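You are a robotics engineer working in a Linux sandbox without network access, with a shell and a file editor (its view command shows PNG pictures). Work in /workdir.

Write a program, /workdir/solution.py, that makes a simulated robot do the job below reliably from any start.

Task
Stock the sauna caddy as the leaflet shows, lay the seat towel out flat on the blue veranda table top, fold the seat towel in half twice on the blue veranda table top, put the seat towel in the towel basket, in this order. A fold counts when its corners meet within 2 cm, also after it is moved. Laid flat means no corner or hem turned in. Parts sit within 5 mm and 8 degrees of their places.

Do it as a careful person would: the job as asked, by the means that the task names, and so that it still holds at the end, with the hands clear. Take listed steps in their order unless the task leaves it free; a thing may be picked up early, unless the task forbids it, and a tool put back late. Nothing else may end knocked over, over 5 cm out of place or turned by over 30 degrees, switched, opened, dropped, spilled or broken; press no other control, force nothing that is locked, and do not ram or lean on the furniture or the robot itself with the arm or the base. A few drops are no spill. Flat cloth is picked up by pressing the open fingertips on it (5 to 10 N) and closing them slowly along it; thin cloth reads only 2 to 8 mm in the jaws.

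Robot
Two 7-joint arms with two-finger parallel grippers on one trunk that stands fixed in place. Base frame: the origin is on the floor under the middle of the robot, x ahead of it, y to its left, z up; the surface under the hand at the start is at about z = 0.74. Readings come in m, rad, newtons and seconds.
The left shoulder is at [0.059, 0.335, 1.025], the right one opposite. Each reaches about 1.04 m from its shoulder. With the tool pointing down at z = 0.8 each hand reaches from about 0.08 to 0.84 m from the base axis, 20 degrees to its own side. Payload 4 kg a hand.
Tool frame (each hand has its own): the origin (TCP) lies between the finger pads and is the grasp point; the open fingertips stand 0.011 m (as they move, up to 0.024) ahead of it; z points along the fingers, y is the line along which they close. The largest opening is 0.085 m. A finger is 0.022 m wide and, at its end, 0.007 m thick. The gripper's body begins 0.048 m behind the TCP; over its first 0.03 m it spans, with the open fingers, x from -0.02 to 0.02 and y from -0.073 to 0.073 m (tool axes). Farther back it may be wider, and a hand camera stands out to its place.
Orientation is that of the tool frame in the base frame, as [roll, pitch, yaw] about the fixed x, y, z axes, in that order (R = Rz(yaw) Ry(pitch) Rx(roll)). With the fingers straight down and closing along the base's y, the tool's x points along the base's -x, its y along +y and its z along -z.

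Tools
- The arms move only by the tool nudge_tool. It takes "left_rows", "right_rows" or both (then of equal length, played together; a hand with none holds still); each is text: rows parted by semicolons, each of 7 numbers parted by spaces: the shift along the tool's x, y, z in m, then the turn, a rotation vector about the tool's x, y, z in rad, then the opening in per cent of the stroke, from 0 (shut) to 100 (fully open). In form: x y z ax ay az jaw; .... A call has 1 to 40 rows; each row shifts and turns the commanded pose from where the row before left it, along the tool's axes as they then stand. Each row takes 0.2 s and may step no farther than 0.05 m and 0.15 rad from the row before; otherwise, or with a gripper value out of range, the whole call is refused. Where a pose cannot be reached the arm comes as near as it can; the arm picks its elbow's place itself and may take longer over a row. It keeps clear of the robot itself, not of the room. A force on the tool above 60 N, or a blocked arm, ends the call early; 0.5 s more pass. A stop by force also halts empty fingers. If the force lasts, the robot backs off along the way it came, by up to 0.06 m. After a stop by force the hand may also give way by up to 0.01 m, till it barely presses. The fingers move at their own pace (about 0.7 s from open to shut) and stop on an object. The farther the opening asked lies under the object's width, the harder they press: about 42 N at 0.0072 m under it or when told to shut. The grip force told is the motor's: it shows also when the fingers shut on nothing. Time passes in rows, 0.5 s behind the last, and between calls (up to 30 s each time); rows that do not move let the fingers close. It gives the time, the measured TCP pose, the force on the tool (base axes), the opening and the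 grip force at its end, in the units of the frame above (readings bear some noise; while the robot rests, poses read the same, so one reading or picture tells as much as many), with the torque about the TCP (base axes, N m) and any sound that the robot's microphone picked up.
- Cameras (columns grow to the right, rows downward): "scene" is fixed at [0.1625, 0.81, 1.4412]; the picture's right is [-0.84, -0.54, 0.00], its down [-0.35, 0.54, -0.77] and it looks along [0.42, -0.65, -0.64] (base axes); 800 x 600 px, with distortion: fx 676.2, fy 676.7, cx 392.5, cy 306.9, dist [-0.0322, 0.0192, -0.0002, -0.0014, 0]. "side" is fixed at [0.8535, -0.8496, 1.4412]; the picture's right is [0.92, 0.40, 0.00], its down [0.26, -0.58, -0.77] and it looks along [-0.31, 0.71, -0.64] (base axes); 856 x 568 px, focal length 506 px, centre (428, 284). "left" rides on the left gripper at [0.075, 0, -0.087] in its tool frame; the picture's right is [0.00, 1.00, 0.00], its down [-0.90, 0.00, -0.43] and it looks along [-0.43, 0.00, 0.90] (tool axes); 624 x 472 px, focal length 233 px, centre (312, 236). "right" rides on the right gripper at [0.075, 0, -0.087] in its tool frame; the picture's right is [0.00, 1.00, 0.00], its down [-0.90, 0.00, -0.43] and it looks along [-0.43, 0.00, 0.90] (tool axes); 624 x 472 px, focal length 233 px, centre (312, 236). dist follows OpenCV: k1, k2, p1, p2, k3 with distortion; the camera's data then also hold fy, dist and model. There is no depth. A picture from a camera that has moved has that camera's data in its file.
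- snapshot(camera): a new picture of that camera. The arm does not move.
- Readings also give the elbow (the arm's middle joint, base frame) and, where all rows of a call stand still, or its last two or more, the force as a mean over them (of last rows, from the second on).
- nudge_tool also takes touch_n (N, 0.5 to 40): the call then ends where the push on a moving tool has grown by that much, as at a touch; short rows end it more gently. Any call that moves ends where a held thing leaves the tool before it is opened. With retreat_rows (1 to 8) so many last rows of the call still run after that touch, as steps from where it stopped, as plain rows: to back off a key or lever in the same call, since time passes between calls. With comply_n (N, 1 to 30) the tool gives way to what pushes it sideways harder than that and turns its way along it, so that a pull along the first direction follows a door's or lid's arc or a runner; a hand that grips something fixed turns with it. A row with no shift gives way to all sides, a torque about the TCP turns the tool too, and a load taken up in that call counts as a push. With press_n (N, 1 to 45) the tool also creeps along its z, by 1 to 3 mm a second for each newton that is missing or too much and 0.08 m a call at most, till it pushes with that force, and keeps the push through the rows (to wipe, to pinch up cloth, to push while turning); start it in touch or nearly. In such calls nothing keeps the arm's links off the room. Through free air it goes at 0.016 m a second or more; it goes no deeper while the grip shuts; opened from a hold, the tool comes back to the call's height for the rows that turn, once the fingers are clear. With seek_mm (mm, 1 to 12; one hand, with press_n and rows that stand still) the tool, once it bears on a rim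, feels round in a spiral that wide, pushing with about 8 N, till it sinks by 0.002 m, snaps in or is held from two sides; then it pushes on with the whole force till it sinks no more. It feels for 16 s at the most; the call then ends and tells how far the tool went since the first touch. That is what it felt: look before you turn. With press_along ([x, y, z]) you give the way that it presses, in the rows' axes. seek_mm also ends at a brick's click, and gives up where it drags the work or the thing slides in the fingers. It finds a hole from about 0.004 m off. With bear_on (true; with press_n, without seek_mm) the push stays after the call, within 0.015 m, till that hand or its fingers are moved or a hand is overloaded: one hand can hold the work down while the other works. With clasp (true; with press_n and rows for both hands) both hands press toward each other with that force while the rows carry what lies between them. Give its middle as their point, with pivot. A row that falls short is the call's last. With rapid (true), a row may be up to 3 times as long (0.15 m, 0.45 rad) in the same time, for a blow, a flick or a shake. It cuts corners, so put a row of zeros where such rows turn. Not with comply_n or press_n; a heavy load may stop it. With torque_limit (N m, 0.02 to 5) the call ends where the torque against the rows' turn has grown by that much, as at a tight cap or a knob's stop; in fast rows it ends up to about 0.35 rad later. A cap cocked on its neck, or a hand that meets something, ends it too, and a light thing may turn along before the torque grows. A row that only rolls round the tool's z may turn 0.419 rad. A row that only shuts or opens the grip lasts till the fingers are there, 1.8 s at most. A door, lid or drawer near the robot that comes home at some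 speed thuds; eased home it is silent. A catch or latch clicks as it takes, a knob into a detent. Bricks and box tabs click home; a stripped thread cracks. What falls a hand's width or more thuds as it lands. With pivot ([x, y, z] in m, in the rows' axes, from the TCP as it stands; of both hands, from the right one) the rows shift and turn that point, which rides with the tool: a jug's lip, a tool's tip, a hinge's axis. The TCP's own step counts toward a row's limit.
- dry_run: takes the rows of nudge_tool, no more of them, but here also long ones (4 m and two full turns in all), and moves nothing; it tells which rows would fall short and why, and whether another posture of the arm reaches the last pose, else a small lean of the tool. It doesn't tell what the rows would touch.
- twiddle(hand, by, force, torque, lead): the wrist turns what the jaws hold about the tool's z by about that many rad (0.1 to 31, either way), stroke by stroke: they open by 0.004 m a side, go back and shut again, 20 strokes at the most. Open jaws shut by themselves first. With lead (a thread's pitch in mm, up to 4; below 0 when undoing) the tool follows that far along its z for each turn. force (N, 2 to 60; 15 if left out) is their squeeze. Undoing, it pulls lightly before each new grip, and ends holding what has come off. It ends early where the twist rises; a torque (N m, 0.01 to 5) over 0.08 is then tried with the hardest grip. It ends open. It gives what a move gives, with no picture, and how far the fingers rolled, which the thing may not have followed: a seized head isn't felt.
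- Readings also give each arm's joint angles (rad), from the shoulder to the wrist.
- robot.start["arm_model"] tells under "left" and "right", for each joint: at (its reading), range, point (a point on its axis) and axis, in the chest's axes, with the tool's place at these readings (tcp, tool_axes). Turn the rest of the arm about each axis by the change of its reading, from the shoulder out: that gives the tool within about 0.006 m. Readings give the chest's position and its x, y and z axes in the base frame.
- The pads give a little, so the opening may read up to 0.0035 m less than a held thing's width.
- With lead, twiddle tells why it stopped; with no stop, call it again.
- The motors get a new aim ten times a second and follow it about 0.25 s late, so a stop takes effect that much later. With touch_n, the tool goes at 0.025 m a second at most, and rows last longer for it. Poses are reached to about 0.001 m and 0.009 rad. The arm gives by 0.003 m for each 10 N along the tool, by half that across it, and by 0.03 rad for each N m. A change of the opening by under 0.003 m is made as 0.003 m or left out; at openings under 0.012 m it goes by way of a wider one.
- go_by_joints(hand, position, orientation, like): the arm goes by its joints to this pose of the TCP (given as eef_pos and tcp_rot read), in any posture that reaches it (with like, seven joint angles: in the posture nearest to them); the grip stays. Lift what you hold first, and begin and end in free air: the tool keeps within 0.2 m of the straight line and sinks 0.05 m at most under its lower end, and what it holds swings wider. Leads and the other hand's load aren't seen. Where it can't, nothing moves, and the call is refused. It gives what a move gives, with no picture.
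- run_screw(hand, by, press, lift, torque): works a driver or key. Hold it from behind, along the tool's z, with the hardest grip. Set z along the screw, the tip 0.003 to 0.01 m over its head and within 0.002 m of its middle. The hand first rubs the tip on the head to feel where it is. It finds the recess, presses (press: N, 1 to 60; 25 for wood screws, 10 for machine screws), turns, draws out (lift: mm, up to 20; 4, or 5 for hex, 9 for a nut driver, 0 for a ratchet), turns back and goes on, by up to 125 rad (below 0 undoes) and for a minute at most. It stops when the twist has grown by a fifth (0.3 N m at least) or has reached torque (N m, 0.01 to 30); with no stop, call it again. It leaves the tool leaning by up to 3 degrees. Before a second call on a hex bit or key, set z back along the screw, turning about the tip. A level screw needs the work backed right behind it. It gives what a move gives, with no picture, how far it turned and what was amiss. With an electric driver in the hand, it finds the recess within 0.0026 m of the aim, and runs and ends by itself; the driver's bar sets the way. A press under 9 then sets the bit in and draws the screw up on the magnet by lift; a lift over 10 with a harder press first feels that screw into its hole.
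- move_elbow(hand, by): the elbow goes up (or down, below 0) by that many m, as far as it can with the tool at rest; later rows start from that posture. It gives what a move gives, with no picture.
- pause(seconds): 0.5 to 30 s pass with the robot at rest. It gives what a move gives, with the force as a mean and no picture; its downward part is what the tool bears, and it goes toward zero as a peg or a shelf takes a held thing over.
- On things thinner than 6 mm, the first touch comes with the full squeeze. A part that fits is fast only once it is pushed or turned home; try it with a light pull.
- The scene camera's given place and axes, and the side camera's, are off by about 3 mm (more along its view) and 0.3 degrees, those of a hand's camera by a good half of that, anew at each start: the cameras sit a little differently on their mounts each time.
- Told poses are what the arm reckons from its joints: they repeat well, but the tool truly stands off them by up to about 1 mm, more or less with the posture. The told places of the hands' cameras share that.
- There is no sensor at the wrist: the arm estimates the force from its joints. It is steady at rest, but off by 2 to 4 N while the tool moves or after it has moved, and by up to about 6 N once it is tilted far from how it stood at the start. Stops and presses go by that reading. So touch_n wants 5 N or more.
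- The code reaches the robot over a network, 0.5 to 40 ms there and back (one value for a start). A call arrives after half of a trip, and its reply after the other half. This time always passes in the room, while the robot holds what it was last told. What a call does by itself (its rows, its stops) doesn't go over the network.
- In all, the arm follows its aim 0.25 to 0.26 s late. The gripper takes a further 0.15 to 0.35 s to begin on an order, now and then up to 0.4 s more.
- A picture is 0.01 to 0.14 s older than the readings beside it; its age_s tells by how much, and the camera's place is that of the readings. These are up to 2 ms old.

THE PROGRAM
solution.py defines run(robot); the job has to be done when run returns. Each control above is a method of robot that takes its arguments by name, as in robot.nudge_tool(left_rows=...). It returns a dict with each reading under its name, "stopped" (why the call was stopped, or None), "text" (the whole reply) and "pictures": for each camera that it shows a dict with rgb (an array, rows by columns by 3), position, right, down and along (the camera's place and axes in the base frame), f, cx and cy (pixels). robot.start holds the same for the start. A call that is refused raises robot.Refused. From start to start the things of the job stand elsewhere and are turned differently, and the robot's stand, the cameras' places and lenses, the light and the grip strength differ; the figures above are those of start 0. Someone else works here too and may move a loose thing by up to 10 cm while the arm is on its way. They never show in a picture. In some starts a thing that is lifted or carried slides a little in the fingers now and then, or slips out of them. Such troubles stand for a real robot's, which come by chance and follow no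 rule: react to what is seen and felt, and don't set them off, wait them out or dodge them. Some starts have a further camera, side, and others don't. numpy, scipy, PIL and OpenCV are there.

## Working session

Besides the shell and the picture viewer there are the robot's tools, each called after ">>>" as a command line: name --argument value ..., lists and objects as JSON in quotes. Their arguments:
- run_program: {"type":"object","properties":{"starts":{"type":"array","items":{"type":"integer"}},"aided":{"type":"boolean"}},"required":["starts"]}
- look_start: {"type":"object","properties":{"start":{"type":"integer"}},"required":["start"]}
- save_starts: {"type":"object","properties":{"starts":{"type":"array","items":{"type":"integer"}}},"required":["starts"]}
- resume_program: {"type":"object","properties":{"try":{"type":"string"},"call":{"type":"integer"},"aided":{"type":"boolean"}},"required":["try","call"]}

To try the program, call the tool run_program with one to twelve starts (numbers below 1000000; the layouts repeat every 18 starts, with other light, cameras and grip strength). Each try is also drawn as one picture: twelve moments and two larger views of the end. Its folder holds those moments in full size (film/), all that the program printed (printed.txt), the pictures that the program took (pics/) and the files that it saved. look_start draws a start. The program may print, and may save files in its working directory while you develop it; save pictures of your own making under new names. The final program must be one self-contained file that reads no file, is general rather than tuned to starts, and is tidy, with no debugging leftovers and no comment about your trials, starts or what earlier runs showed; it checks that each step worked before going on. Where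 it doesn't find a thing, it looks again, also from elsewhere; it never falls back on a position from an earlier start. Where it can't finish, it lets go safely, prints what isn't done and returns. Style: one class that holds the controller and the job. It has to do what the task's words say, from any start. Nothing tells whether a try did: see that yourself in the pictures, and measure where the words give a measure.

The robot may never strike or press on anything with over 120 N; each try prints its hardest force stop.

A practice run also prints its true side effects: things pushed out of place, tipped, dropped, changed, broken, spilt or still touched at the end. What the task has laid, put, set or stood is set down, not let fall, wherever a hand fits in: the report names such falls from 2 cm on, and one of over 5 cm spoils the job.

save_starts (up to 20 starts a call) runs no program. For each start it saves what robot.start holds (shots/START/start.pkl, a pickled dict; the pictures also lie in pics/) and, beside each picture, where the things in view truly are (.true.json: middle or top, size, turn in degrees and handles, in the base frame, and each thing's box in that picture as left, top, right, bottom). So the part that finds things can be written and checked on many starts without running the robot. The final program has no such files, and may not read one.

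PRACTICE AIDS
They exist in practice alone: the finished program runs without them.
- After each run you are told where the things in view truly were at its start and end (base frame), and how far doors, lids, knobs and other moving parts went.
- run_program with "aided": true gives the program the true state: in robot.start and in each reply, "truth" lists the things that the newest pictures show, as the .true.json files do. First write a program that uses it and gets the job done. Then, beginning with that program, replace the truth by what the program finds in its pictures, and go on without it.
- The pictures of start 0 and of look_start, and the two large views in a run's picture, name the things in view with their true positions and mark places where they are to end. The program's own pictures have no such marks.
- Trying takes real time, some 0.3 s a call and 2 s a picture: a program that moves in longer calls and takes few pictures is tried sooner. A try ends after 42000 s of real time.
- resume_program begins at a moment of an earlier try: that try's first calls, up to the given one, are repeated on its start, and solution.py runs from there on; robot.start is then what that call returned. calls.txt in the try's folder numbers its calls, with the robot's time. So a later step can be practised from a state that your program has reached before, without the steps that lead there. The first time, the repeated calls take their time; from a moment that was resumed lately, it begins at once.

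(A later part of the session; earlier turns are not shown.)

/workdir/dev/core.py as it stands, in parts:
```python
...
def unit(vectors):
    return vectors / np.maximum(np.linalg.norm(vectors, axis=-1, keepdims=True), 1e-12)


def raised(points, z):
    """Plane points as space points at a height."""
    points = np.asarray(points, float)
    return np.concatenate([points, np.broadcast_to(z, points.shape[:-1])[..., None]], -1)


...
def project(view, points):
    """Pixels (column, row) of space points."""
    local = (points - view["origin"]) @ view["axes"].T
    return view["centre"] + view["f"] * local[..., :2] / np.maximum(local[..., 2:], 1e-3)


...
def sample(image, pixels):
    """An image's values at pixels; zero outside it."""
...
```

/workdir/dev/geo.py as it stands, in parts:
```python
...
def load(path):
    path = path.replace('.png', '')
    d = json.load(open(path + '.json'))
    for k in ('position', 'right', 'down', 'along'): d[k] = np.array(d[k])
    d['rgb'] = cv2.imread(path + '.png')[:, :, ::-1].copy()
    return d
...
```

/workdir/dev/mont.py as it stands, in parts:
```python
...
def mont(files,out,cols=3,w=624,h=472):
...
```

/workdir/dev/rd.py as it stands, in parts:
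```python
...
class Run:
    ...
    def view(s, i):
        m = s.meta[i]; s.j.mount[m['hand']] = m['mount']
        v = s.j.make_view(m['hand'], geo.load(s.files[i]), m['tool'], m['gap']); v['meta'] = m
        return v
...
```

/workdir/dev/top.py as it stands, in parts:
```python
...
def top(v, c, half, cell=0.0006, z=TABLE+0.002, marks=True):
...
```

```bash
cd /workdir; cat dev/tw2.py; cat dev/devjob.py; cat dev/rd.py; cat dev/top.py; cat solution.py
```

```text
from devjob import *
OTHER = {'left': 'right', 'right': 'left'}
CELL = 0.0015
def tip(c, d, reach=0.035):
    i = np.argmax(c @ d); n = len(c)
    legs = []
    for sgn in (1, -1):
        k = 1
        while np.linalg.norm(c[(i + sgn * k) % n] - c[i]) < reach: k += 1
        legs.append(unit(c[(i + sgn * k) % n] - c[i]))
    return c[i], unit(legs[0] + legs[1]), round(np.degrees(np.arccos(legs[0] @ legs[1])))
class T(Dev):
    def truth(s):
        return (s.things('seat towel') or [None])[0]
    def tell(s, tag):
        t = s.truth()
        if t: s.note('T', tag, 'open', t['lies_open'], 'top', t['top_z'], t['own_corners'], 'w', s.width('left'), s.width('right'))
    def find_area(s):
        s.go('right', Pose(0.45, -0.25, 1.12, -0.2, 0.05), rest=1)
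        v = s.look('right')
        s.basket, m = find_basket([v])
        g = plane_grid((0.1, -0.3), (0.7, 0.2), 0.003)
        blue = sample(likeness(v, 'table'), project(v, raised(g, TABLE))) > 0.5
        blue = cv2.morphologyEx(blue.astype(np.uint8), cv2.MORPH_OPEN, np.ones((7, 7), np.uint8))
        s.front = np.median(g[blue.argmax(0), 0, 0][blue.any(0)])
        box = np.array([(-.5, -.5), (.5, -.5), (.5, .5), (-.5, .5)])
        s.y0 = placed(s.basket, box * BASKET[:2])[:, 1].max(); s.y1 = placed(s.caddy, box * CADDY_SIZE)[:, 1].min()
        s.back = placed(s.leaflet, [(0, -0.21), (0, 0.0)])[:, 0].min()
        s.X = min((s.front + s.back) / 2, max(s.front + 0.2, 0.48)); s.Y = np.clip(0, s.y0 + 0.29, s.y1 - 0.3) if s.y1 - s.y0 > 0.59 else (s.y0 + s.y1 - 0.01) / 2
        s.note('area', np.round([s.front, s.back, s.y0, s.y1, s.X, s.Y], 3), s.basket, round(m, 2))
        return v
    def outline(s, v, near):
        g = plane_grid((s.front + 0.004, s.y0 - 0.05), (s.back + 0.1, s.y1 + 0.05), CELL)
        px = project(v, raised(g, TABLE + 0.003))
        rgb = sample(v['soft'] ** 2, px); free = sample(v['free'], px) > 0.5
        r, gg, b = np.moveaxis(rgb + 0.01, -1, 0)
        m = free & (r > 0.88 * b) & (r > 0.15) & ((b > 0.62 * r) | (gg < 0.55 * r))
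        m &= ~(np.abs(within(s.basket, g)) < np.add(BASKET[:2], 0.01) / 2).all(-1) & ~(np.abs(within(s.caddy, g)) < np.add(CADDY_SIZE, 0.02) / 2).all(-1)
        l = within(s.leaflet, g); m &= ~((l[..., 0] > -0.01) & (l[..., 1] > -0.25))
        m = cv2.morphologyEx(m.astype(np.uint8), cv2.MORPH_CLOSE, np.ones((3, 3), np.uint8))
        m = cv2.morphologyEx(m, cv2.MORPH_OPEN, np.ones((3, 3), np.uint8))
        cs = cv2.findContours(m, cv2.RETR_EXTERNAL, cv2.CHAIN_APPROX_NONE)[0]
        return g[0, 0] + max(cs, key=cv2.contourArea)[:, 0, ::-1] * CELL
    def yaw_for(s, hand, p, ang, prefer=None):
        c = [s.wrist_yaw(hand, p, ang - np.pi / 2 + k * np.pi) for k in (0, 1)]
        prefer = s.goal[hand].yaw if prefer is None else prefer
        return min(c, key=lambda t: abs(t[0] - prefer) + (10 if t[1] < 0.35 else 0))[0]
    def lean(s, hand, pose, least=0.0):
        """The pose with the least lean toward its own shoulder that the arm reaches."""
        away = bearing(np.subtract(pose[:2], SHOULDER[hand][:2])) - pose.yaw
        for a in np.arange(least, 1.1, 0.04):
            d = np.r_[np.sin(a) * heading(away), np.cos(a)]
            p = pose._replace(pitch=np.arctan2(d[0], d[2]), roll=np.arcsin(d[1]))
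            if s.spare_reach(hand, p) > 0.012: break
        return p
    def carry(s, paths, **kw):
        """paths: hand -> list of (x, y, z[, yaw])"""
        out = {}
        for h, pts in paths.items():
            g = s.goal[h]; out[h] = []
            for q in pts:
                g = s.lean(h, g._replace(x=q[0], y=q[1], z=q[2], yaw=q[3] if len(q) > 3 else g.yaw)); out[h].append(g)
        return s.move(out, **kw)
    def pinch(s, hand, p, yaw, gap=0.04, depth=0.002, high=0.795):
        pose = s.lean(hand, Pose(p[0], p[1], TABLE + 0.02, yaw, 0, 0, gap))
        s.go(hand, s.goal[hand]._replace(z=max(s.goal[hand].z, 0.87)), pose._replace(z=0.87), pose._replace(z=high))
        s.go(hand, pose._replace(z=TABLE + tip_reach(gap) - 0.006), touch_n=6)
        z = s.tool(hand)[0][2]
        s.note('touch', hand, np.round(pose, 3), 'tip z', round(z - tip_reach(gap), 4))
        n = s.steps
        s.go(hand, pose._replace(z=z - depth), *[pose._replace(gap=gap * (1 - k / n), z=z - depth + 0.0003 * (k % 2)) for k in range(1, n + 1)], rest=3)
        s.note('shut', s.width(hand), s.state[hand + '_ft_force'])
        s.look(hand)
    def pinch_tip(s, hand, p, b, prefer=None):
        gap, off, across = s.var
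        s.pinch(hand, p + off * b, s.yaw_for(hand, p, bearing(b) + across, prefer), gap)
    def over(s, hand, p, z=1.1):
        s.rise(hand, 0.9)
        q = np.array([p[0] + 0.07, p[1]])
        s.go(hand, s.lean(hand, Pose(*q, z, SIDE[hand] * max(0, SIDE[hand] * bearing(q - SHOULDER[hand][:2]) + 0.25))), rest=1)
        return s.look(hand)
    def scene(s):
        s.robot.snapshot(camera='scene')
    def release(s, *hands):
        s.move({h: [s.goal[h]._replace(gap=0.035)] for h in hands}, rest=1)
        s.move({h: [s.goal[h]._replace(z=s.goal[h].z + 0.04), s.goal[h]._replace(z=0.92, gap=STROKE)] for h in hands})
    def park(s, hand):
        s.go(hand, s.park_pose(hand)._replace(gap=STROKE, y=0.36 * SIDE[hand]))
    def unfold(j):
        X, Y = j.X, j.Y
        c = j.outline(j.over('right', (X - 0.05, Y - 0.08)), None); j.tell('heap')
        p, b, a = tip(c, np.array([0, 1.0]))
        j.park('right')
        j.pinch('left', p + 0.025 * b, j.yaw_for('left', p, bearing(b)), high=0.84)
        j.carry({'left': [(p[0], p[1] - 0.03, 0.95), (X, Y - 0.1, 1.27)]}, rest=2); j.look('right'); j.tell('hang1')
        j.carry({'left': [(X, Y - 0.1, 1.22), (X, Y + 0.2, 0.92), (X, Y + 0.22, 0.86), (X, Y + 0.2, 0.8)]}, pace=0.035)
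        j.release('left'); j.park('left')
        c = j.outline(j.over('right', (X, Y - 0.1), 1.02), None); j.tell('kite1')
        p, b, a = tip(c, np.array([0, -1.0])); j.note('tip', p, b, a)
        j.pinch_tip('right', p, b)
        j.carry({'right': [(p[0], p[1] + 0.02, 0.95), (X, Y + 0.1, 1.29)]}, rest=2); j.look('left'); j.tell('hang2')
        j.carry({'right': [(X, Y + 0.1, 1.25), (X, Y - 0.2, 0.95), (X, Y - 0.23, 0.92)]}, pace=0.035)
        c = j.outline(j.over('left', (X, Y + 0.15), 1.02), None); j.tell('kite2')
        p, b, a = tip(c, np.array([0, 1.0])); j.note('tip', p, b, a)
        j.pinch_tip('left', p, b)
        both = lambda span, *ps: {h: [(x, Y + SIDE[h] * span / 2, z) for x, z in ps] for h in SIDE}
        j.carry(both(0.38, (X + 0.08, 1.05)))
        ok = j.carry(both(0.5, (X + 0.08, 1.05)), touch_n=5)
        span = j.tool('left')[0][1] - j.tool('right')[0][1]
        j.note('stretch', ok, span, j.state['left_ft_force'], j.state['right_ft_force']); j.look('left'); j.tell('taut'); j.scene()
        j.carry(both(span - 0.015, (X + 0.08, 1.02), (X - 0.1, 0.83), (X - 0.14, 0.78)), pace=0.03)
        j.release('right')
        c = j.outline(j.over('right', (X, Y - 0.1), 1.05), None); j.tell('tri')
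        p, b, a = tip(c, unit(np.array([1, -0.35]))); j.note('tip', p, b, a)
        j.pinch_tip('right', p, b)
        j.carry({'left': [(X - 0.1, Y + 0.17, 0.95), (X + 0.1, Y + 0.16, 1.12)], 'right': [(p[0] - 0.03, p[1], 0.95), (X + 0.1, Y - 0.16, 1.12)]})
        j.lay()
    def lay(j):
        X, Y = j.X, j.Y
        both = lambda span, *ps: {h: [(x, Y + SIDE[h] * span / 2, z) for x, z in ps] for h in SIDE}
        ok = j.carry(both(0.42, (X + 0.1, 1.12)), touch_n=5)
        span = j.tool('left')[0][1] - j.tool('right')[0][1]
        j.note('stretch', ok, span, j.state['left_ft_force'], j.state['right_ft_force']); j.look('left'); j.tell('taut2'); j.scene()
        j.carry(both(span - 0.012, (X + 0.16, 1.08), (X - 0.09, 0.82), (X - 0.135, 0.772)), pace=0.03)
        j.release('left', 'right'); j.park('left')
        j.over('right', (X, Y - 0.03)); j.tell('laid')
def run(robot):
    j = T(robot)
    try:
        j.home('right'); j.home('left')
        ok = j.stock_caddy(); j.note('STOCKED', ok)
        j.rise('left', 1.0); j.park('left')
        j.find_area()
        k = int(__import__('os').getcwd().split('start')[-1]) if 'start' in __import__('os').getcwd() else int(j.front * 1e4)
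        j.var = [(0.04, 0.02, 0), (0.04, 0.03, 1.57), (0.03, 0.012, 0), (0.035, 0.03, 0)][k % 4]; j.steps = (5, 8, 2)[k % 3]
        j.note('VAR', k, j.var, j.steps)
        j.unfold()
    except Exception:
        j.note(traceback.format_exc())
    finally:
        j.save()
import sys, pickle, time, json, traceback
sys.path.insert(0, '/workdir/dev')
from core import *
import core
np.set_printoptions(suppress=True, linewidth=200, precision=4)
NAMES = {'first can': 'berry cordial can', 'second can': 'berry cordial can', 'green bottle': 'green scent bottle', 'brown bottle': 'brown scent bottle',
         'grey bottle': 'grey scent bottle', 'balm pot': 'foot balm pot', 'soap': 'round yellow soap', 'brush': 'round bath brush'}

def watchdog(limit):
    """Ends a practice try that takes too long."""
    import threading, os, signal, faulthandler
    def late(*a): raise TimeoutError('watchdog')
    try:
        signal.signal(signal.SIGALRM, late); signal.alarm(int(limit))
    except ValueError:
        pass
    t = threading.Timer(limit + 120, lambda: os._exit(3)); t.daemon = True; t.start()

class Spy:
    """Logs every call of the robot."""
    def __init__(s, robot):
        s._r = robot; s.start = robot.start; s.Refused = robot.Refused; s.n = 0; s.truth = robot.start.get('truth'); s.t = robot.start.get('t', 0)
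        s.f = open('log.txt', 'w', buffering=1); s.t0 = time.time()
    def __getattr__(s, name):
        fn = getattr(s._r, name)
        def call(**kw):
            r = fn(**kw); s.n += 1
            if r.get('truth') and (name == 'snapshot' or not s.truth): s.truth = r['truth']
            s.t = r.get('t', s.t)
            if r.get('stopped') and 'as much as was asked' not in r['stopped']: print(f'  [{s.n}] STOP', r['stopped'][:200], file=s.f)
            for l in r['text'].split('\n'):
                if name != 'dry_run' and any(k in l for k in ('out of reach', 'sound', 'heard', 'thud', 'click')): print(f'  [{s.n}] !!', l[:200], file=s.f)
            return r
        return call

class Dev(SaunaJob):
    LIMIT = 2700
    def __init__(s, robot):
        s.views = []; watchdog(s.LIMIT)
        super().__init__(Spy(robot))
    def note(s, *a):
        print(f'[{s.robot.n} v{len(s.views) - 1} t{s.robot.t:.0f} r{time.time() - s.robot.t0:.0f}]', *a, file=s.robot.f)
    def look(s, hand):
        v = super().look(hand)
        s.views.append(dict(hand=hand, tool=v['tool'], gap=s.width(hand), truth=s.robot.truth, mount=s.mount[hand].copy(), n=s.robot.n, goal=dict(s.goal),
                            tools={h: s.tool(h) for h in SIDE}, by=sys._getframe(1).f_code.co_name))
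        v['index'] = len(s.views) - 1
        return v
    def save(s):
        pickle.dump(s.views, open('views.pkl', 'wb'))
    def things(s, name):
        return [t for t in s.robot.truth if t['name'] == name] if s.robot.truth else []
"""reading runs"""
import sys, glob, pickle, os
sys.path.insert(0, '/workdir/dev')
from core import *
import geo
from mont import mont
np.set_printoptions(suppress=True, linewidth=200, precision=4)
class _R: pass
def job(cls=SaunaJob):
    r = _R(); r.start = pickle.load(open('/workdir/shots/0/start.pkl', 'rb')); return cls(r)
class Run:
    def __init__(s, d, cls=SaunaJob):
        s.d = d if os.path.isdir(d) else glob.glob('/workdir/runs/' + d)[0]
        s.meta = pickle.load(open(s.d + '/views.pkl', 'rb'))
        s.files = [f for f in sorted(glob.glob(s.d + '/pics/*.png'), key=lambda f: int(os.path.basename(f).split('_')[0])) if not os.path.basename(f).startswith('000') and ('left' in f[-10:] or 'right' in f[-10:])]
        s.files = s.files[len(s.files) - len(s.meta):]
        s.j = job(cls)
    def view(s, i):
        m = s.meta[i]; s.j.mount[m['hand']] = m['mount']
        v = s.j.make_view(m['hand'], geo.load(s.files[i]), m['tool'], m['gap']); v['meta'] = m
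        return v
    def bgr(s, i):
        im = cv2.imread(s.files[i]); cv2.putText(im, f'v{i}', (4, 460), 0, 0.8, (0, 255, 255), 2); return im
if __name__ == '__main__':
    r = Run(sys.argv[1]); cols = int(sys.argv[2]); w = int(sys.argv[3]); idx = []
    for a in sys.argv[4:]:
        idx += list(range(int(a.split(':')[0]), min(len(r.meta), int(a.split(':')[1])))) if ':' in a else [int(a)]
    mont([r.bgr(i) for i in idx], '/workdir/v/a.png', cols, w, int(w * 472 / 624))
from rd import *
def top(v, c, half, cell=0.0006, z=TABLE+0.002, marks=True):
    g = plane_grid(np.array(c)-half, np.array(c)+half, cell)[::-1, ::-1]
    im = (np.clip(sample(v['rgb'], project(v, raised(g, z))),0,1)*255).astype(np.uint8)[..., ::-1].copy()
    px = lambda p: (int((c[1]+half-p[1])/cell), int((c[0]+half-p[0])/cell))
    if marks:
        for t in v['meta']['truth'] or []:
            if t['name']=='seat towel':
                for i,p in enumerate(t['own_corners']):
                    q = on_plane(v, project(v, np.array(p)), z)
                    cv2.circle(im, px(q), 4, (0,255,0), 1); cv2.putText(im, str(i), (px(q)[0]+5,px(q)[1]-5), 0, 0.5, (0,255,0), 1)
    return im, px
import sys; sys.path.insert(0, '/workdir/dev')
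from tw2 import run
```

```bash
cd /workdir; sed -n 275,460p dev/core.py
```

```text
def peaks(image, count, spacing):
    """Indices of an image's highest local maxima."""
    image = np.float32(image)
    found = np.argwhere(image == cv2.dilate(image, np.ones((2 * spacing + 1,) * 2, np.uint8)))
    return tuple(found[np.argsort(-image[tuple(found.T)])[:count]].T)


def edge_support(view, points, tangents, shifts):
    """How much of an outline, moved by each of the shifts, lies on the picture's edges, and how much is in view."""
    _, normals = image_normals(view, points, tangents)
    pixels = project(view, points + shifts[:, None])
    gx, gy = sample(view["gx"], pixels), sample(view["gy"], pixels)
    across = np.linalg.norm(gx * normals[:, :1] + gy * normals[:, 1:], axis=-1)
    along = np.linalg.norm(gx * normals[:, 1:] - gy * normals[:, :1], axis=-1)
    strength = np.maximum(across - along, 0)
    free = sample(view["free"], pixels)
    return np.mean(free * strength / (strength + 0.04), axis=1), free.mean(1)


def locate_part(views, part, foot, span):
    """Lay an upright part's outline on the pictures' edges, up to a span from a foot. Returns foot and support."""
    for reach, cell in ((span, max(span / 12, 0.001)), (max(span / 10, 0.001), 0.00025)):
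        shifts = raised(plane_grid((-reach, -reach), (reach + cell / 2,) * 2, cell).reshape(-1, 2), 0.0)
        on_edges, in_view = np.sum([edge_support(view, *part_contour(part, foot, UP, view["origin"]), shifts)
                                    for view in views], axis=0)
        support = on_edges / np.maximum(in_view, 0.4 * len(views))
        foot = foot + shifts[np.argmax(support)]
    return foot, support.max()


def rim(corners, count):
    """Points along a flat outline's sides, away from its corners, and directions that lead inward."""
    points, inward = [], []
    for a, b, c in zip(corners, np.roll(corners, -1, 0), np.roll(corners, -2, 0)):
        shares = np.linspace(0.12, 0.88, count)[:, None]
        points.append(a + shares * (b - a))
        inward.append(unit(c - b) + 0 * shares)
    return np.vstack(points), np.vstack(inward)


def fit_outline(views, shade, corners, low, high):
    """The frame (x, y, yaw) between two bounds in which a light rectangle stands out best, and how well."""
    points, inward = rim(np.array(corners), 6)
    images = [shade(view["soft"]) for view in views]
    for cell in (0.012, 0.004, 0.0015):
        shifts = raised(plane_grid(low, high, cell).reshape(-1, 1, 2), 0.0)
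        best = (-1.0, None)
        for yaw in np.arange(low[2], high[2], 5 * cell):
            turn = Rotation.from_rotvec(yaw * UP).as_matrix()
            total, weights = 0.0, 0.0
            for view, image in zip(views, images):
                inner, outer = (project(view, shifts + (points + way * (cell + 0.001) * inward) @ turn.T) for way in (1, -1))
                free = sample(view["free"], inner) * sample(view["free"], outer)
                total = total + np.sum(free * np.tanh(10 * (sample(image, inner) - sample(image, outer))), axis=1)
                weights = weights + free.sum(1)
            merit = total / (weights + 3.0 * len(views))
            if merit.max() > best[0]:
                best = merit.max(), np.r_[shifts[np.argmax(merit), 0, :2], yaw]
        low, high = (best[1] + way * cell * np.array([1.2, 1.2, 6]) for way in (-1, 1))
    return best[1], best[0]


def find_leaflet(views):
    depth, width, top = LEAFLET
    corners = [(0, -width / 2, TABLE), (depth, -width / 2, TABLE + top), (depth, width / 2, TABLE + top), (0, width / 2, TABLE)]
    return fit_outline(views, lambda soft: soft.min(-1), corners, (0.5, -0.1, -0.4), (0.95, 0.7, 0.4))


def find_basket(views, low=(0.3, -0.65, -0.8), high=(0.8, -0.1, 0.8)):
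    corners = np.array([(-0.5, -0.5, 1), (0.5, -0.5, 1), (0.5, 0.5, 1), (-0.5, 0.5, 1)]) * BASKET + TABLE * UP
    return fit_outline(views, lambda soft: soft[..., 0] - 0.5 * soft[..., 2], corners, low, high)


class SaunaJob:
    """The controller of both arms and the job that they do."""

    def __init__(self, robot):
        self.robot = robot
        self.state = robot.start
        self.mount = {hand: np.zeros(6) for hand in SIDE}
        self.goal = {hand: Pose(0, 0, 0, 0.0) for hand in SIDE}
        for hand in SIDE:
            self.resync(hand)
        self.caddy = None
        self.leaflet = None
        self.basket = None
        self.loose = {}
        self.stocked = []

    # ---- arms ----

    def tool(self, hand):
        """The measured place and axes of a tool."""
        return (np.array(self.state[hand + "_eef_pos"]),
                Rotation.from_euler("xyz", self.state[hand + "_tcp_rot"]).as_matrix())

    def width(self, hand):
        return self.state[hand + "_gripper_width"]

    def resync(self, hand):
        """Take the measured pose as the hand's goal."""
        place, axes = self.tool(hand)
        yaw, pitch, roll = Rotation.from_matrix(axes * [-1, 1, -1]).as_euler("ZYX")
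        old = self.goal[hand]
        self.goal[hand] = Pose(*place, old.yaw + wrap(yaw - old.yaw), -pitch, roll, old.gap)

    def move(self, paths, pace=0.045, rest=0, **options):
        """Lead each hand of `paths` through its list of poses. Returns whether they arrived."""
        rows = {hand: [] for hand in paths}
        at = {hand: self.tool(hand) for hand in paths}
        for leg in zip(*paths.values()):
            ends = dict(zip(paths, leg))
            count = max(int(np.ceil(max(np.linalg.norm(end[:3] - at[hand][0]) / pace,
                                        np.linalg.norm(np.subtract(end, self.goal[hand])[3:6]) / 0.12, 1)))
                        for hand, end in ends.items())
            for hand, end in ends.items():
                begin = np.array(self.goal[hand])
                begin[:3] = at[hand][0]
                for share in np.arange(1, count + 1) / count:
                    pose = Pose(*(begin + share * (end - begin)))
                    place, axes = at[hand]
                    at[hand] = np.array(pose[:3]), tool_axes(pose)
                    step = np.r_[(at[hand][0] - place) @ axes, Rotation.from_matrix(axes.T @ at[hand][1]).as_rotvec()]
                    rows[hand].append((step, end.gap))
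                self.goal[hand] = end
        for hand in paths:
            rows[hand] += [(np.zeros(6), self.goal[hand].gap)] * rest
        for first in range(0, len(rows[hand]), 40):
            texts = {hand + "_rows": "; ".join(" ".join(f"{v:.5f}" for v in step) + f" {100 * np.clip(gap / STROKE, 0, 1):.1f}"
                                               for step, gap in rows[hand][first:first + 40]) for hand in paths}
            self.state = self.robot.nudge_tool(**texts, **options)
            if self.state["stopped"] or "out of reach" in self.state["text"]:
                break
        arrived = not self.state["stopped"]
        for hand in paths:
            place, axes = self.tool(hand)
            miss = np.linalg.norm(place - at[hand][0])
            if self.state["stopped"] or miss > 0.01 or Rotation.from_matrix(axes.T @ at[hand][1]).magnitude() > 0.025:
                self.resync(hand)
            arrived = arrived and miss < 0.015
        return arrived

    def go(self, hand, *poses, **options):
        return self.move({hand: poses}, **options)

    def rise(self, hand, z):
        if self.goal[hand].z < z:
            self.go(hand, self.goal[hand]._replace(z=z))

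    def set_gap(self, hand, gap, rest=1):
        """Move only the fingers."""
        self.goal[hand] = self.goal[hand]._replace(gap=gap)
        row = f"0 0 0 0 0 0 {100 * np.clip(gap / STROKE, 0, 1):.1f}"
        self.state = self.robot.nudge_tool(**{hand + "_rows": "; ".join([row] * (1 + rest))})

    def wrist_yaw(self, hand, place, yaw):
        """The turn equal to yaw that the wrist can reach at a place, and how far it is from the wrist's ends."""
        azimuth = bearing(np.subtract(place[:2], SHOULDER[hand][:2]))
        wound = (SIDE[hand] * (yaw - azimuth) + 0.3) % (2 * np.pi) - 0.3
        return azimuth + SIDE[hand] * wound, min(wound - 0.12, 5.45 - wound)

    def spare_reach(self, hand, pose):
        """How far a pose lies inside what the arm's length and the wrist's bend allow."""
        along = tool_axes(pose)[:, 2]
        wrist = pose[:3] - 0.31 * along - SHOULDER[hand]
        span = np.linalg.norm(wrist)
        slant = np.arccos(np.clip((span ** 2 + 0.314 ** 2 - 0.421 ** 2) / (2 * span * 0.314), -1, 1))
        return min(0.728 - span, 0.2 * (1.95 + slant - np.arccos(wrist @ along / span)))

    def park_pose(self, hand):
        return Pose(0.4, 0.3 * SIDE[hand], 1.12, 0.2 * SIDE[hand], gap=self.goal[hand].gap)

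    def home(self, hand):
        """Go to the parking place in the usual posture."""
        pose = self.park_pose(hand)
        self.rise(hand, 1.05)
        self.state = self.robot.go_by_joints(hand=hand, position=list(pose[:3]), like=POSTURE,
                                             orientation=Rotation.from_matrix(tool_axes(pose)).as_euler("xyz").tolist())
        self.goal[hand] = pose
        self.resync(hand)

    # ---- pictures ----

    def look(self, hand):
        """A picture from a hand's camera, with its gradients and a mask of what the fingers leave free."""
        picture = self.robot.snapshot(camera=hand)["pictures"][hand]
```

```bash
cd /workdir; ls runs; cat dev/geo.py dev/mont.py
```

```text
002_start0
003_start5
004_start15
004_start17
004_start3
004_start6
005_start14
006_start0
006_start1
006_start10
006_start13
006_start15
006_start16
006_start2
006_start3
006_start6
006_start9
007_start3
008_start6
009_start0
009_start1
009_start10
009_start11
009_start2
009_start3
009_start4
009_start5
009_start6
009_start7
009_start8
009_start9
import cv2, json, numpy as np
def load(path):
    path = path.replace('.png', '')
    d = json.load(open(path + '.json'))
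    for k in ('position', 'right', 'down', 'along'): d[k] = np.array(d[k])
    d['rgb'] = cv2.imread(path + '.png')[:, :, ::-1].copy()
    return d
def project(p, X):
    X = np.asarray(X, float) - p['position']
    z = X @ p['along']; x = X @ p['right'] / z; y = X @ p['down'] / z
    if 'dist' in p:
        k1, k2, p1, p2, k3 = p['dist']; r = x * x + y * y
        g = 1 + r * (k1 + r * (k2 + r * k3))
        x, y = x * g + 2 * p1 * x * y + p2 * (r + 2 * x * x), y * g + p1 * (r + 2 * y * y) + 2 * p2 * x * y
    return np.stack([p['cx'] + p['f'] * x, p['cy'] + p.get('fy', p['f']) * y], -1)
def rect(p, c, yaw, w, h, z, res):
    u, v = np.meshgrid(np.arange(-w / 2, w / 2, res), np.arange(h / 2, -h / 2, -res))
    X = np.stack([c[0] + u * np.cos(yaw) - v * np.sin(yaw), c[1] + u * np.sin(yaw) + v * np.cos(yaw), np.full_like(u, z)], -1)
    uv = project(p, X).astype(np.float32)
    return cv2.remap(p['rgb'], uv[..., 0], uv[..., 1], cv2.INTER_CUBIC)
import sys,cv2,numpy as np,os
def mont(files,out,cols=3,w=624,h=472):
    ims=[]
    for f in files:
        im=cv2.imread(f) if isinstance(f,str) else f
        s=min(w/im.shape[1],h/im.shape[0])
        im=cv2.resize(im,None,fx=s,fy=s,interpolation=cv2.INTER_AREA if s<1 else cv2.INTER_CUBIC)
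        c=np.zeros((h,w,3),np.uint8); c[:min(h,im.shape[0]),:min(w,im.shape[1])]=im[:h,:w]
        if isinstance(f,str):
            cv2.putText(c,os.path.basename(f)[:-4],(4,14),0,0.5,(0,0,0),3);cv2.putText(c,os.path.basename(f)[:-4],(4,14),0,0.5,(0,255,255),1)
        ims.append(c)
    while len(ims)%cols: ims.append(np.zeros((h,w,3),np.uint8))
    cv2.imwrite(out,np.vstack([np.hstack(ims[i:i+cols]) for i in range(0,len(ims),cols)]))
if __name__=='__main__':
    out,cols,w=sys.argv[1],int(sys.argv[2]),int(sys.argv[3])
    mont(sys.argv[4:],out,cols,w,int(w*472/624))
```

```bash
cd /workdir; sed -n 458,482p dev/core.py; cat runs/009_start0/log.txt | tail -42 | cut -c1-260; ls runs/009_start0 runs/009_start0/film
```

```text
    def look(self, hand):
        """A picture from a hand's camera, with its gradients and a mask of what the fingers leave free."""
        picture = self.robot.snapshot(camera=hand)["pictures"][hand]
        return self.make_view(hand, picture, self.tool(hand), self.width(hand))

    def make_view(self, hand, picture, tool, gap):
        rgb = np.asarray(picture["rgb"], np.float32) / 255
        told = np.array(picture["position"]), np.array([picture[key] for key in ("right", "down", "along")])
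        view = remounted(dict(hand=hand, rgb=rgb, told=told, f=picture["f"], tool=tool,
                              centre=np.array([picture["cx"], picture["cy"]]) - 0.5), self.mount[hand])
        soft = view["soft"] = cv2.GaussianBlur(np.sqrt(rgb), (0, 0), 0.7)
        view["gx"], view["gy"] = (cv2.Sobel(soft, cv2.CV_32F, *order) / 8 for order in ((1, 0), (0, 1)))
        logs = np.log(soft ** 2 + 0.02)
        view["tint"] = np.dstack([logs[..., 0] - logs[..., 1], logs[..., 2] - logs[..., 1], logs.max(-1)])
        free = np.ones(rgb.shape[:2], np.float32)
        for box in hand_boxes(gap)[:6]:
            corners = project(view, tool[0] + box_points([box], 1.0) @ tool[1].T)
            cv2.fillConvexPoly(free, cv2.convexHull(corners.astype(np.int32)), 0)
        view["free"] = cv2.erode(free, np.ones((9, 9), np.uint8), borderType=cv2.BORDER_CONSTANT, borderValue=0)
        return view

    # ---- the caddy ----

    def spot_caddy(self, view):
        """The caddy's frame by a match of its light top and dark holes, and how good the match is."""
[98 v27 t135 r167] shut 0.0335 24.4
[101 v28 t138 r173] caddy [0.1 0.  0.8] 0.7
[103 v29 t140 r175] caddy [ 0.1 -0.  -1. ] 0.59
[105 v29 t143 r179] down (0, 0) [-0.  -0.  -0.1]
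[108 v30 t146 r183] after [-0.2  0.2  0. ] 0.47
[110 v31 t150 r186] hover soap [ 0.469 -0.025  0.783  2.225  0.     0.     0.062] [0.5 0.3 0. ] 0.7
[113 v31 t156 r191] shut 0.0443 20.2
[116 v32 t160 r197] caddy [-0.4 -0.1  1. ] 0.7
[118 v33 t161 r199] caddy [ 0.1  0.  -0.4] 0.64
[120 v33 t164 r203] down (0, 0) [-0.  -0.6 -0.1]
[123 v34 t167 r206] after [-0.5 -1.5  0. ] 0.5
[125 v35 t169 r208] hover brush [0.492 0.201 0.783 2.356 0.    0.    0.064] [0.  0.5 0. ] 0.53
[128 v35 t176 r214] shut 0.0468 21.0
[131 v36 t180 r219] caddy [ 0.2 -0.5 -0.1] 0.59
[133 v37 t182 r222] caddy [-0.1  0.3 -0.2] 0.57
[135 v37 t185 r225] down (0, 0) [-0.3 -0.1  0.3]
[138 v38 t188 r229] after [-0.2 -1.5  0. ] 0.47
[138 v38 t188 r229] STOCKED True
[142 v39 t195 r235] area [ 0.376  0.814 -0.304  0.304  0.576  0.   ] [ 0.5893 -0.4167  0.0015] 0.83
[142 v39 t195 r235] VAR 0 (0.04, 0.02, 0) 5
[144 v40 t197 r237] T heap open 0.27 top 0.802 [[0.556, -0.01, 0.741], [0.611, -0.158, 0.741], [0.492, -0.231, 0.742], [0.447, -0.064, 0.756]] w 0.0849 0.0853
[147 v40 t207 r259] touch left [ 0.582 -0.006  0.76   0.271  0.    -0.     0.04 ] tip z 0.7431
[148 v40 t211 r290] shut 0.0025 [-2.1, 0.4, 8.4]
[151 v42 t216 r326] T hang1 open 0.09 top 1.266 [[0.577, -0.092, 1.196], [0.627, -0.112, 0.905], [0.525, -0.127, 0.821], [0.552, -0.071, 1.051]] w 0.0025 0.0853
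[157 v43 t227 r372] T kite1 open 0.3 top 0.8 [[0.549, 0.266, 0.741], [0.605, 0.022, 0.741], [0.508, -0.083, 0.741], [0.497, 0.153, 0.741]] w 0.0853 0.0853
[157 v43 t227 r372] tip [ 0.5045 -0.0825] [0. 1.] 73
[159 v43 t232 r381] touch right [ 0.505 -0.062  0.76  -0.     0.     0.     0.04 ] tip z 0.7426
[160 v43 t236 r405] shut 0.0015 [-0.3, 1.0, 6.2]
[163 v45 t240 r446] T hang2 open 0.1 top 1.27 [[0.607, 0.204, 0.751], [0.548, 0.108, 0.934], [0.55, 0.127, 1.27], [0.516, 0.04, 0.886]] w 0.0853 0.0015
[166 v46 t247 r526] T kite2 open 0.32 top 0.905 [[0.592, 0.157, 0.744], [0.529, -0.061, 0.742], [0.531, -0.236, 0.895], [0.527, -0.075, 0.741]] w 0.0853 0.0015
[166 v46 t247 r526] tip [0.65  0.156] [-0.5414 -0.8408] 114
[168 v46 t255 r597] touch left [ 0.639  0.139  0.76   2.57  -0.    -0.     0.04 ] tip z 0.7419
[169 v46 t263 r640] shut 0.0025 [-2.0, 0.9, 6.7]
[172 v47 t268 r672] stretch True 0.4984 [-1.2, -2.9, 0.2] [0.1, 3.6, -1.2]
[173 v48 t268 r672] T taut open 0.12 top 1.047 [[0.612, 0.263, 1.012], [0.652, -0.042, 0.775], [0.616, -0.241, 1.034], [0.668, 0.086, 0.841]] w 0.0025 0.0012
[179 v49 t278 r718] T tri open 0.53 top 0.777 [[0.391, 0.244, 0.754], [0.628, -0.048, 0.741], [0.394, -0.216, 0.742], [0.623, 0.092, 0.747]] w 0.0025 0.0853
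[179 v49 t278 r718] tip [ 0.647 -0.075] [-0.8829  0.4695] 129
[181 v49 t284 r743] touch right [ 0.629 -0.066  0.76  -2.06  -0.     0.     0.04 ] tip z 0.741
[182 v49 t288 r762] shut 0.0025 [-2.3, -0.2, 4.5]
[185 v50 t294 r799] stretch False 0.3889 [-1.3, -1.9, 0.0] [-0.2, 3.7, -1.2]
[186 v51 t294 r800] T taut2 open 0.16 top 1.117 [[0.638, 0.207, 1.074], [0.694, -0.172, 1.085], [0.685, -0.187, 0.838], [0.714, -0.036, 1.008]] w 0.0025 0.0025
[193 v52 t310 r851] T laid open 0.4 top 0.771 [[0.391, 0.175, 0.752], [0.44, -0.164, 0.743], [0.654, -0.221, 0.742], [0.52, -0.045, 0.749]] w 0.0849 0.0853
runs/009_start0:
calls.txt
film
film.png
log.txt
pics
printed.txt
solution.py
views.pkl

runs/009_start0/film:
00_0s.png
01_18s.png
02_45s.png
03_64s.png
04_82s.png
05_106s.png
06_128s.png
07_164s.png
08_197s.png
09_232s.png
10_285s.png
11_310s.png
```

View /workdir/start0/pics/000_scene.png

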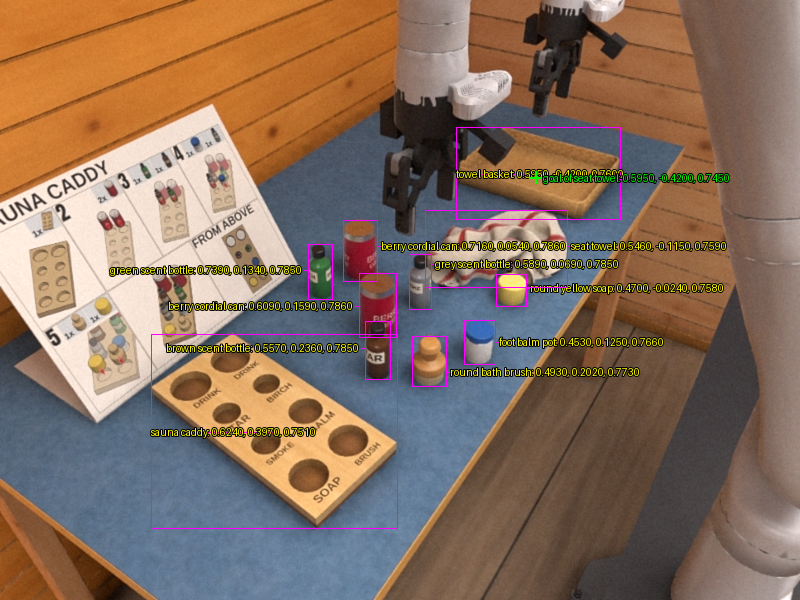

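```bash
cd /workdir; cat > dev/t9.py <<'E'
from top import *
import re
ims=[]
for s in sys.argv[1:]:
    r=Run('009_start'+s)
    log=open(r.d+'/log.txt').read()
    for tag in ('heap','kite1','tri','laid'):
        m=re.search(r'v(\d+) .* T '+tag,log)
        if not m: ims.append(np.zeros((10,10,3),np.uint8)); continue
        v=r.view(int(m.group(1)))
        t=[t for t in v['meta']['truth'] if t['name']=='seat towel'][0]
        c=np.mean(t['own_corners'],0)[:2]
        im,px=top(v,c,0.3,0.00125)
        cv2.putText(im,s+' '+tag+' v'+m.group(1),(5,20),0,0.7,(0,255,255),2)
        ims.append(im)
mont(ims,'/workdir/v/a.png',4,480,480)
E
cd dev; python3 t9.py 0 3 7
```

```text
(no output)
```

View /workdir/v/a.png

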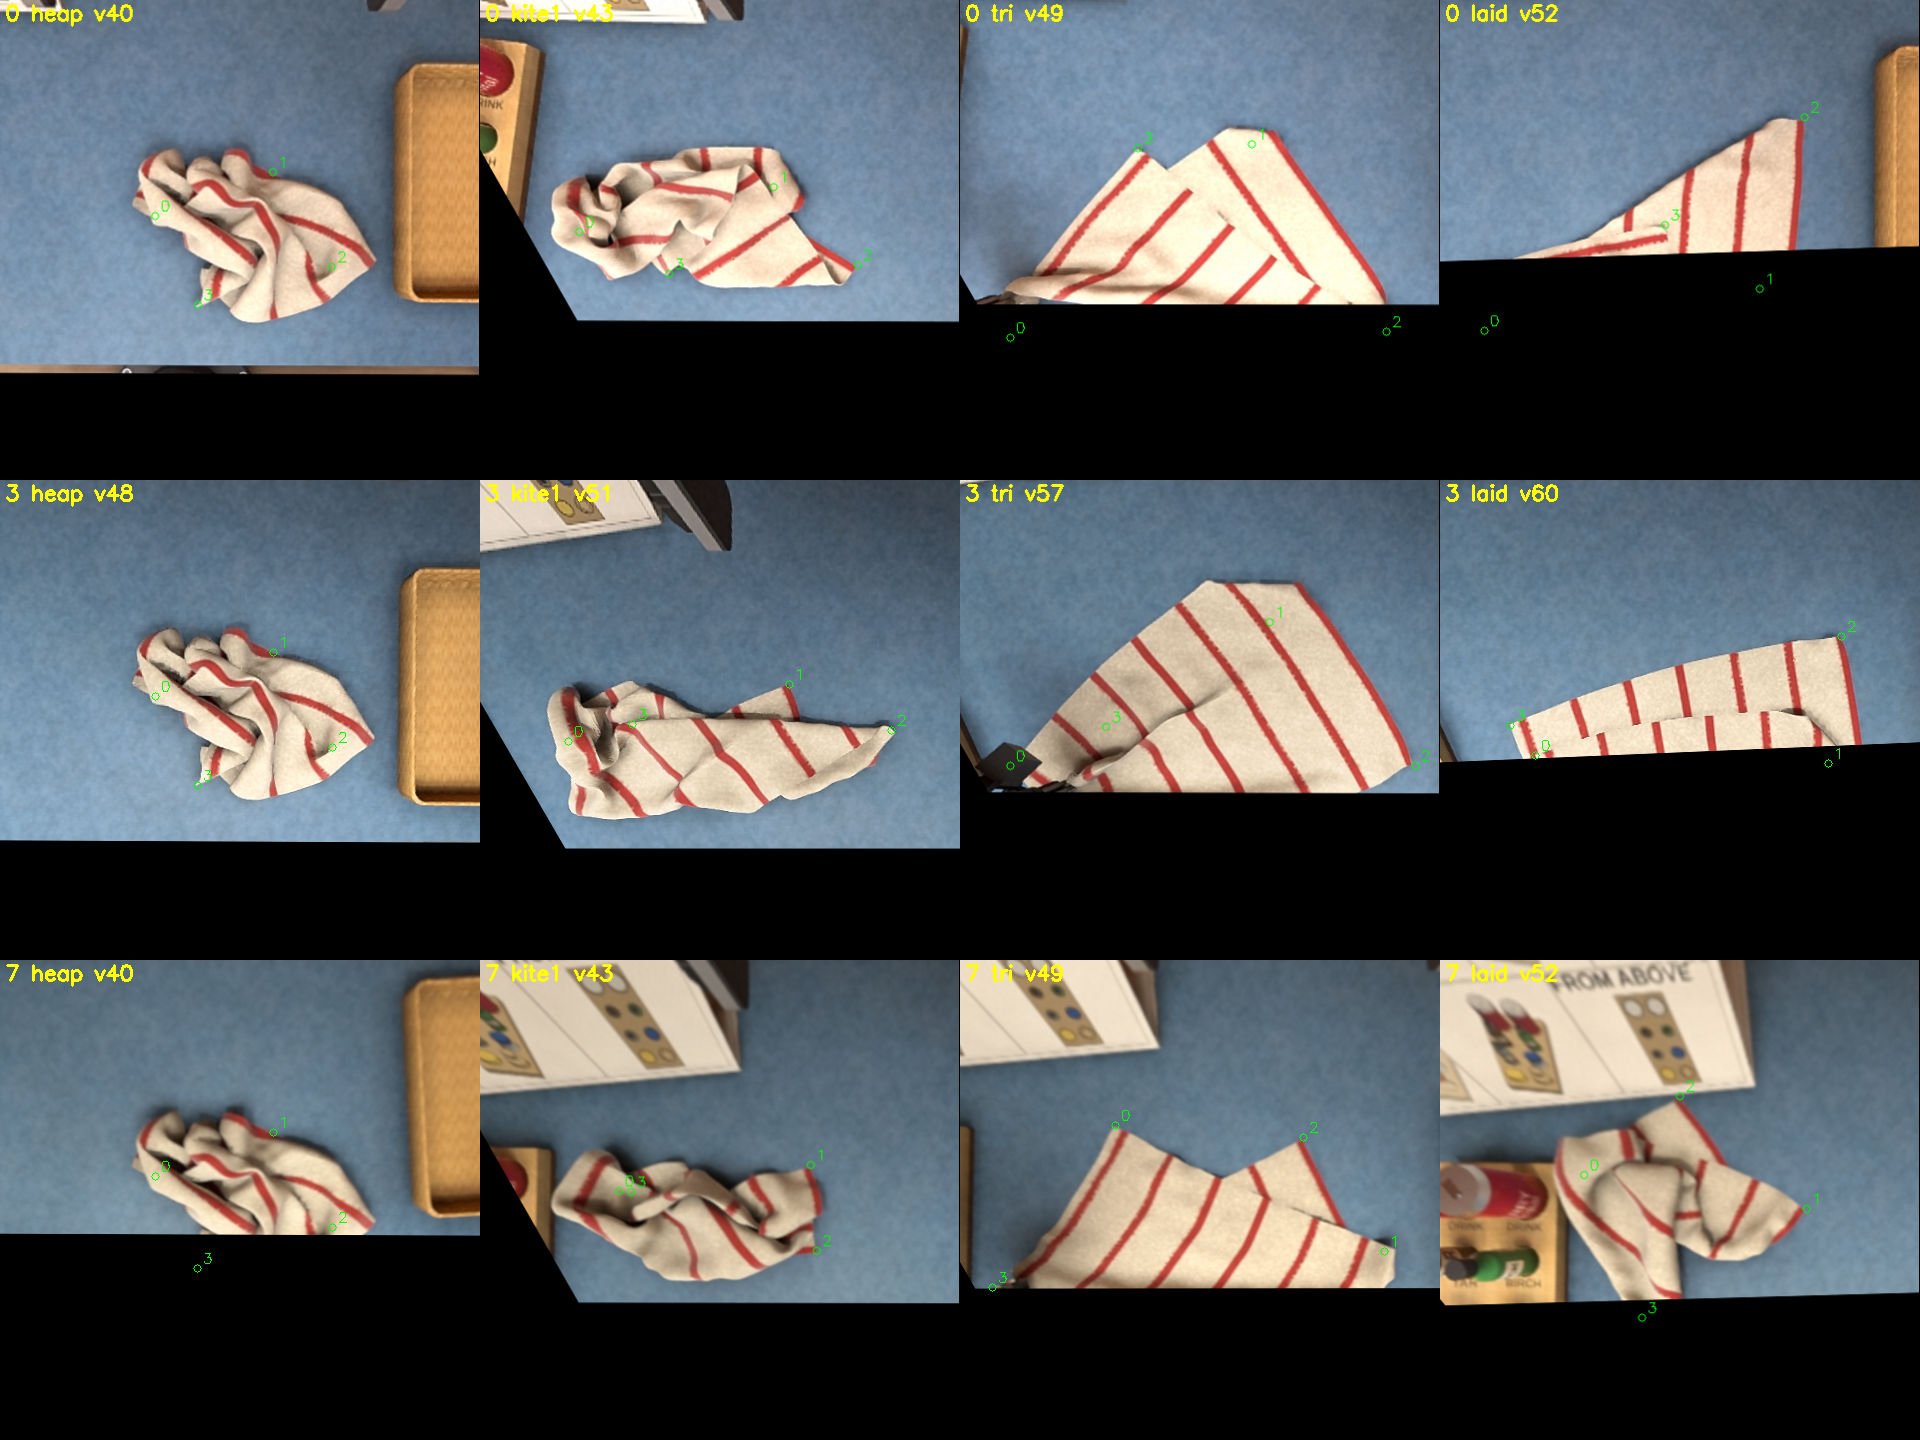

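```bash
cd /workdir; python3 - <<'E'
import json,glob,numpy as np
np.set_printoptions(suppress=True,precision=3,linewidth=200)
for s in range(18):
    f=glob.glob(f'shots/{s}/pics/*scene*.true.json') or glob.glob(f'shots/{s}/*scene*.true.json')
    d=json.load(open(f[0]))
    d=d if isinstance(d,list) else d.get('things',d)
    g=lambda n:[t for t in d if n==t['name']]
    t=g('seat towel')
    if t:
        t=t[0]; c=np.array(t['own_corners']); print(s, c.mean(0)[:2], (c-c.mean(0))[:,:2].ravel(), t['lies_open'])
    if s==0: print(t); print([x['name'] for x in d])
E
```

```text
0 [ 0.526 -0.116] [ 0.03   0.106  0.085 -0.042 -0.034 -0.115 -0.079  0.052] 0.27
{'name': 'seat towel', 'centre': [0.546, -0.115, 0.759], 'corners': [[0.429, -0.126, 0.75], [0.507, -0.282, 0.752], [0.636, -0.107, 0.763], [0.572, 0.015, 0.752]], 'top_z': 0.802, 'own_corners': [[0.556, -0.01, 0.741], [0.611, -0.158, 0.741], [0.492, -0.231, 0.742], [0.447, -0.064, 0.756]], 'lies_open': 0.27, 'box': [425, 210, 567, 287]}
['sauna caddy', 'brown scent bottle', 'green scent bottle', 'grey scent bottle', 'foot balm pot', 'round yellow soap', 'round bath brush', 'berry cordial can', 'berry cordial can', 'seat towel', 'blue veranda table top', 'towel basket', 'towel basket']
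1 [ 0.477 -0.166] [ 0.029  0.106  0.085 -0.042 -0.035 -0.115 -0.08   0.052] 0.27
2 [ 0.377 -0.115] [ 0.03   0.105  0.085 -0.043 -0.034 -0.115 -0.08   0.052] 0.27
3 [0.426 0.034] [ 0.03   0.106  0.085 -0.042 -0.034 -0.115 -0.08   0.052] 0.27
4 [ 0.426 -0.065] [ 0.03   0.105  0.085 -0.043 -0.034 -0.115 -0.08   0.052] 0.27
5 [ 0.477 -0.066] [ 0.029  0.106  0.085 -0.042 -0.035 -0.115 -0.08   0.052] 0.27
6 [ 0.377 -0.066] [ 0.03   0.106  0.085 -0.042 -0.034 -0.115 -0.08   0.052] 0.27
7 [ 0.377 -0.066] [ 0.03   0.106  0.085 -0.042 -0.034 -0.115 -0.08   0.052] 0.27
8 [ 0.426 -0.116] [ 0.03   0.106  0.085 -0.042 -0.034 -0.115 -0.08   0.052] 0.27
9 [ 0.477 -0.066] [ 0.029  0.106  0.085 -0.042 -0.035 -0.114 -0.08   0.052] 0.27
10 [0.46 0.06] [ 0.009  0.109  0.07  -0.04  -0.028 -0.125 -0.05   0.056] 0.24
11 [ 0.426 -0.115] [ 0.03   0.105  0.085 -0.043 -0.034 -0.115 -0.08   0.052] 0.27
12 [ 0.377 -0.066] [ 0.03   0.106  0.085 -0.042 -0.034 -0.115 -0.08   0.052] 0.27
13 [ 0.426 -0.115] [ 0.03   0.105  0.085 -0.043 -0.034 -0.115 -0.08   0.052] 0.27
14 [ 0.426 -0.015] [ 0.03   0.105  0.085 -0.043 -0.034 -0.115 -0.08   0.052] 0.27
15 [ 0.526 -0.116] [ 0.03   0.106  0.085 -0.042 -0.034 -0.115 -0.079  0.052] 0.27
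16 [ 0.377 -0.116] [ 0.03   0.106  0.085 -0.042 -0.034 -0.115 -0.08   0.052] 0.27
17 [0.426 0.035] [ 0.03   0.105  0.085 -0.043 -0.034 -0.115 -0.08   0.052] 0.27
```

```bash
cd /workdir/dev; cat > t10.py <<'E'
from top import *
ims=[]
for s,i,c in (('3',60,(0.5,0.0)),('7',49,(0.42,0.03))):
    r=Run('009_start'+s); v=r.view(i)
    t=[t for t in v['meta']['truth'] if t['name']=='seat towel'][0]
    print(t['own_corners'])
    c=np.mean(t['own_corners'],0)[:2]
    im,px=top(v,c,0.28,0.0006); ims.append(im[150:650])
    if s=='3':
        a,b=np.array(t['own_corners'])[[3,2],:2]
        n=unit(b-a)[::-1]*[1,-1]; n=n*np.sign(-n[0])
        u=np.arange(-0.01,0.47,0.001)
        p=a+u[:,None]*unit(b-a)+0.015*n
        red=sample(v['tint'][...,0].copy(),project(v,raised(p,0.742)))>0.5
        print(np.linalg.norm(b-a),u[1:][np.diff(red.astype(int))!=0])
cv2.imwrite('/workdir/v/a.png',np.hstack(ims))
E
python3 t10.py
```

```text
[[0.386, 0.336, 0.746], [0.376, -0.027, 0.742], [0.535, -0.044, 0.741], [0.423, 0.368, 0.745]]
0.42695198793306954 [0.012 0.021 0.08  0.089 0.148 0.158 0.214 0.224 0.283 0.292 0.352 0.361 0.42  0.427]
[[0.604, 0.147, 0.741], [0.447, -0.19, 0.741], [0.589, -0.089, 0.742], [0.404, 0.295, 0.747]]
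```

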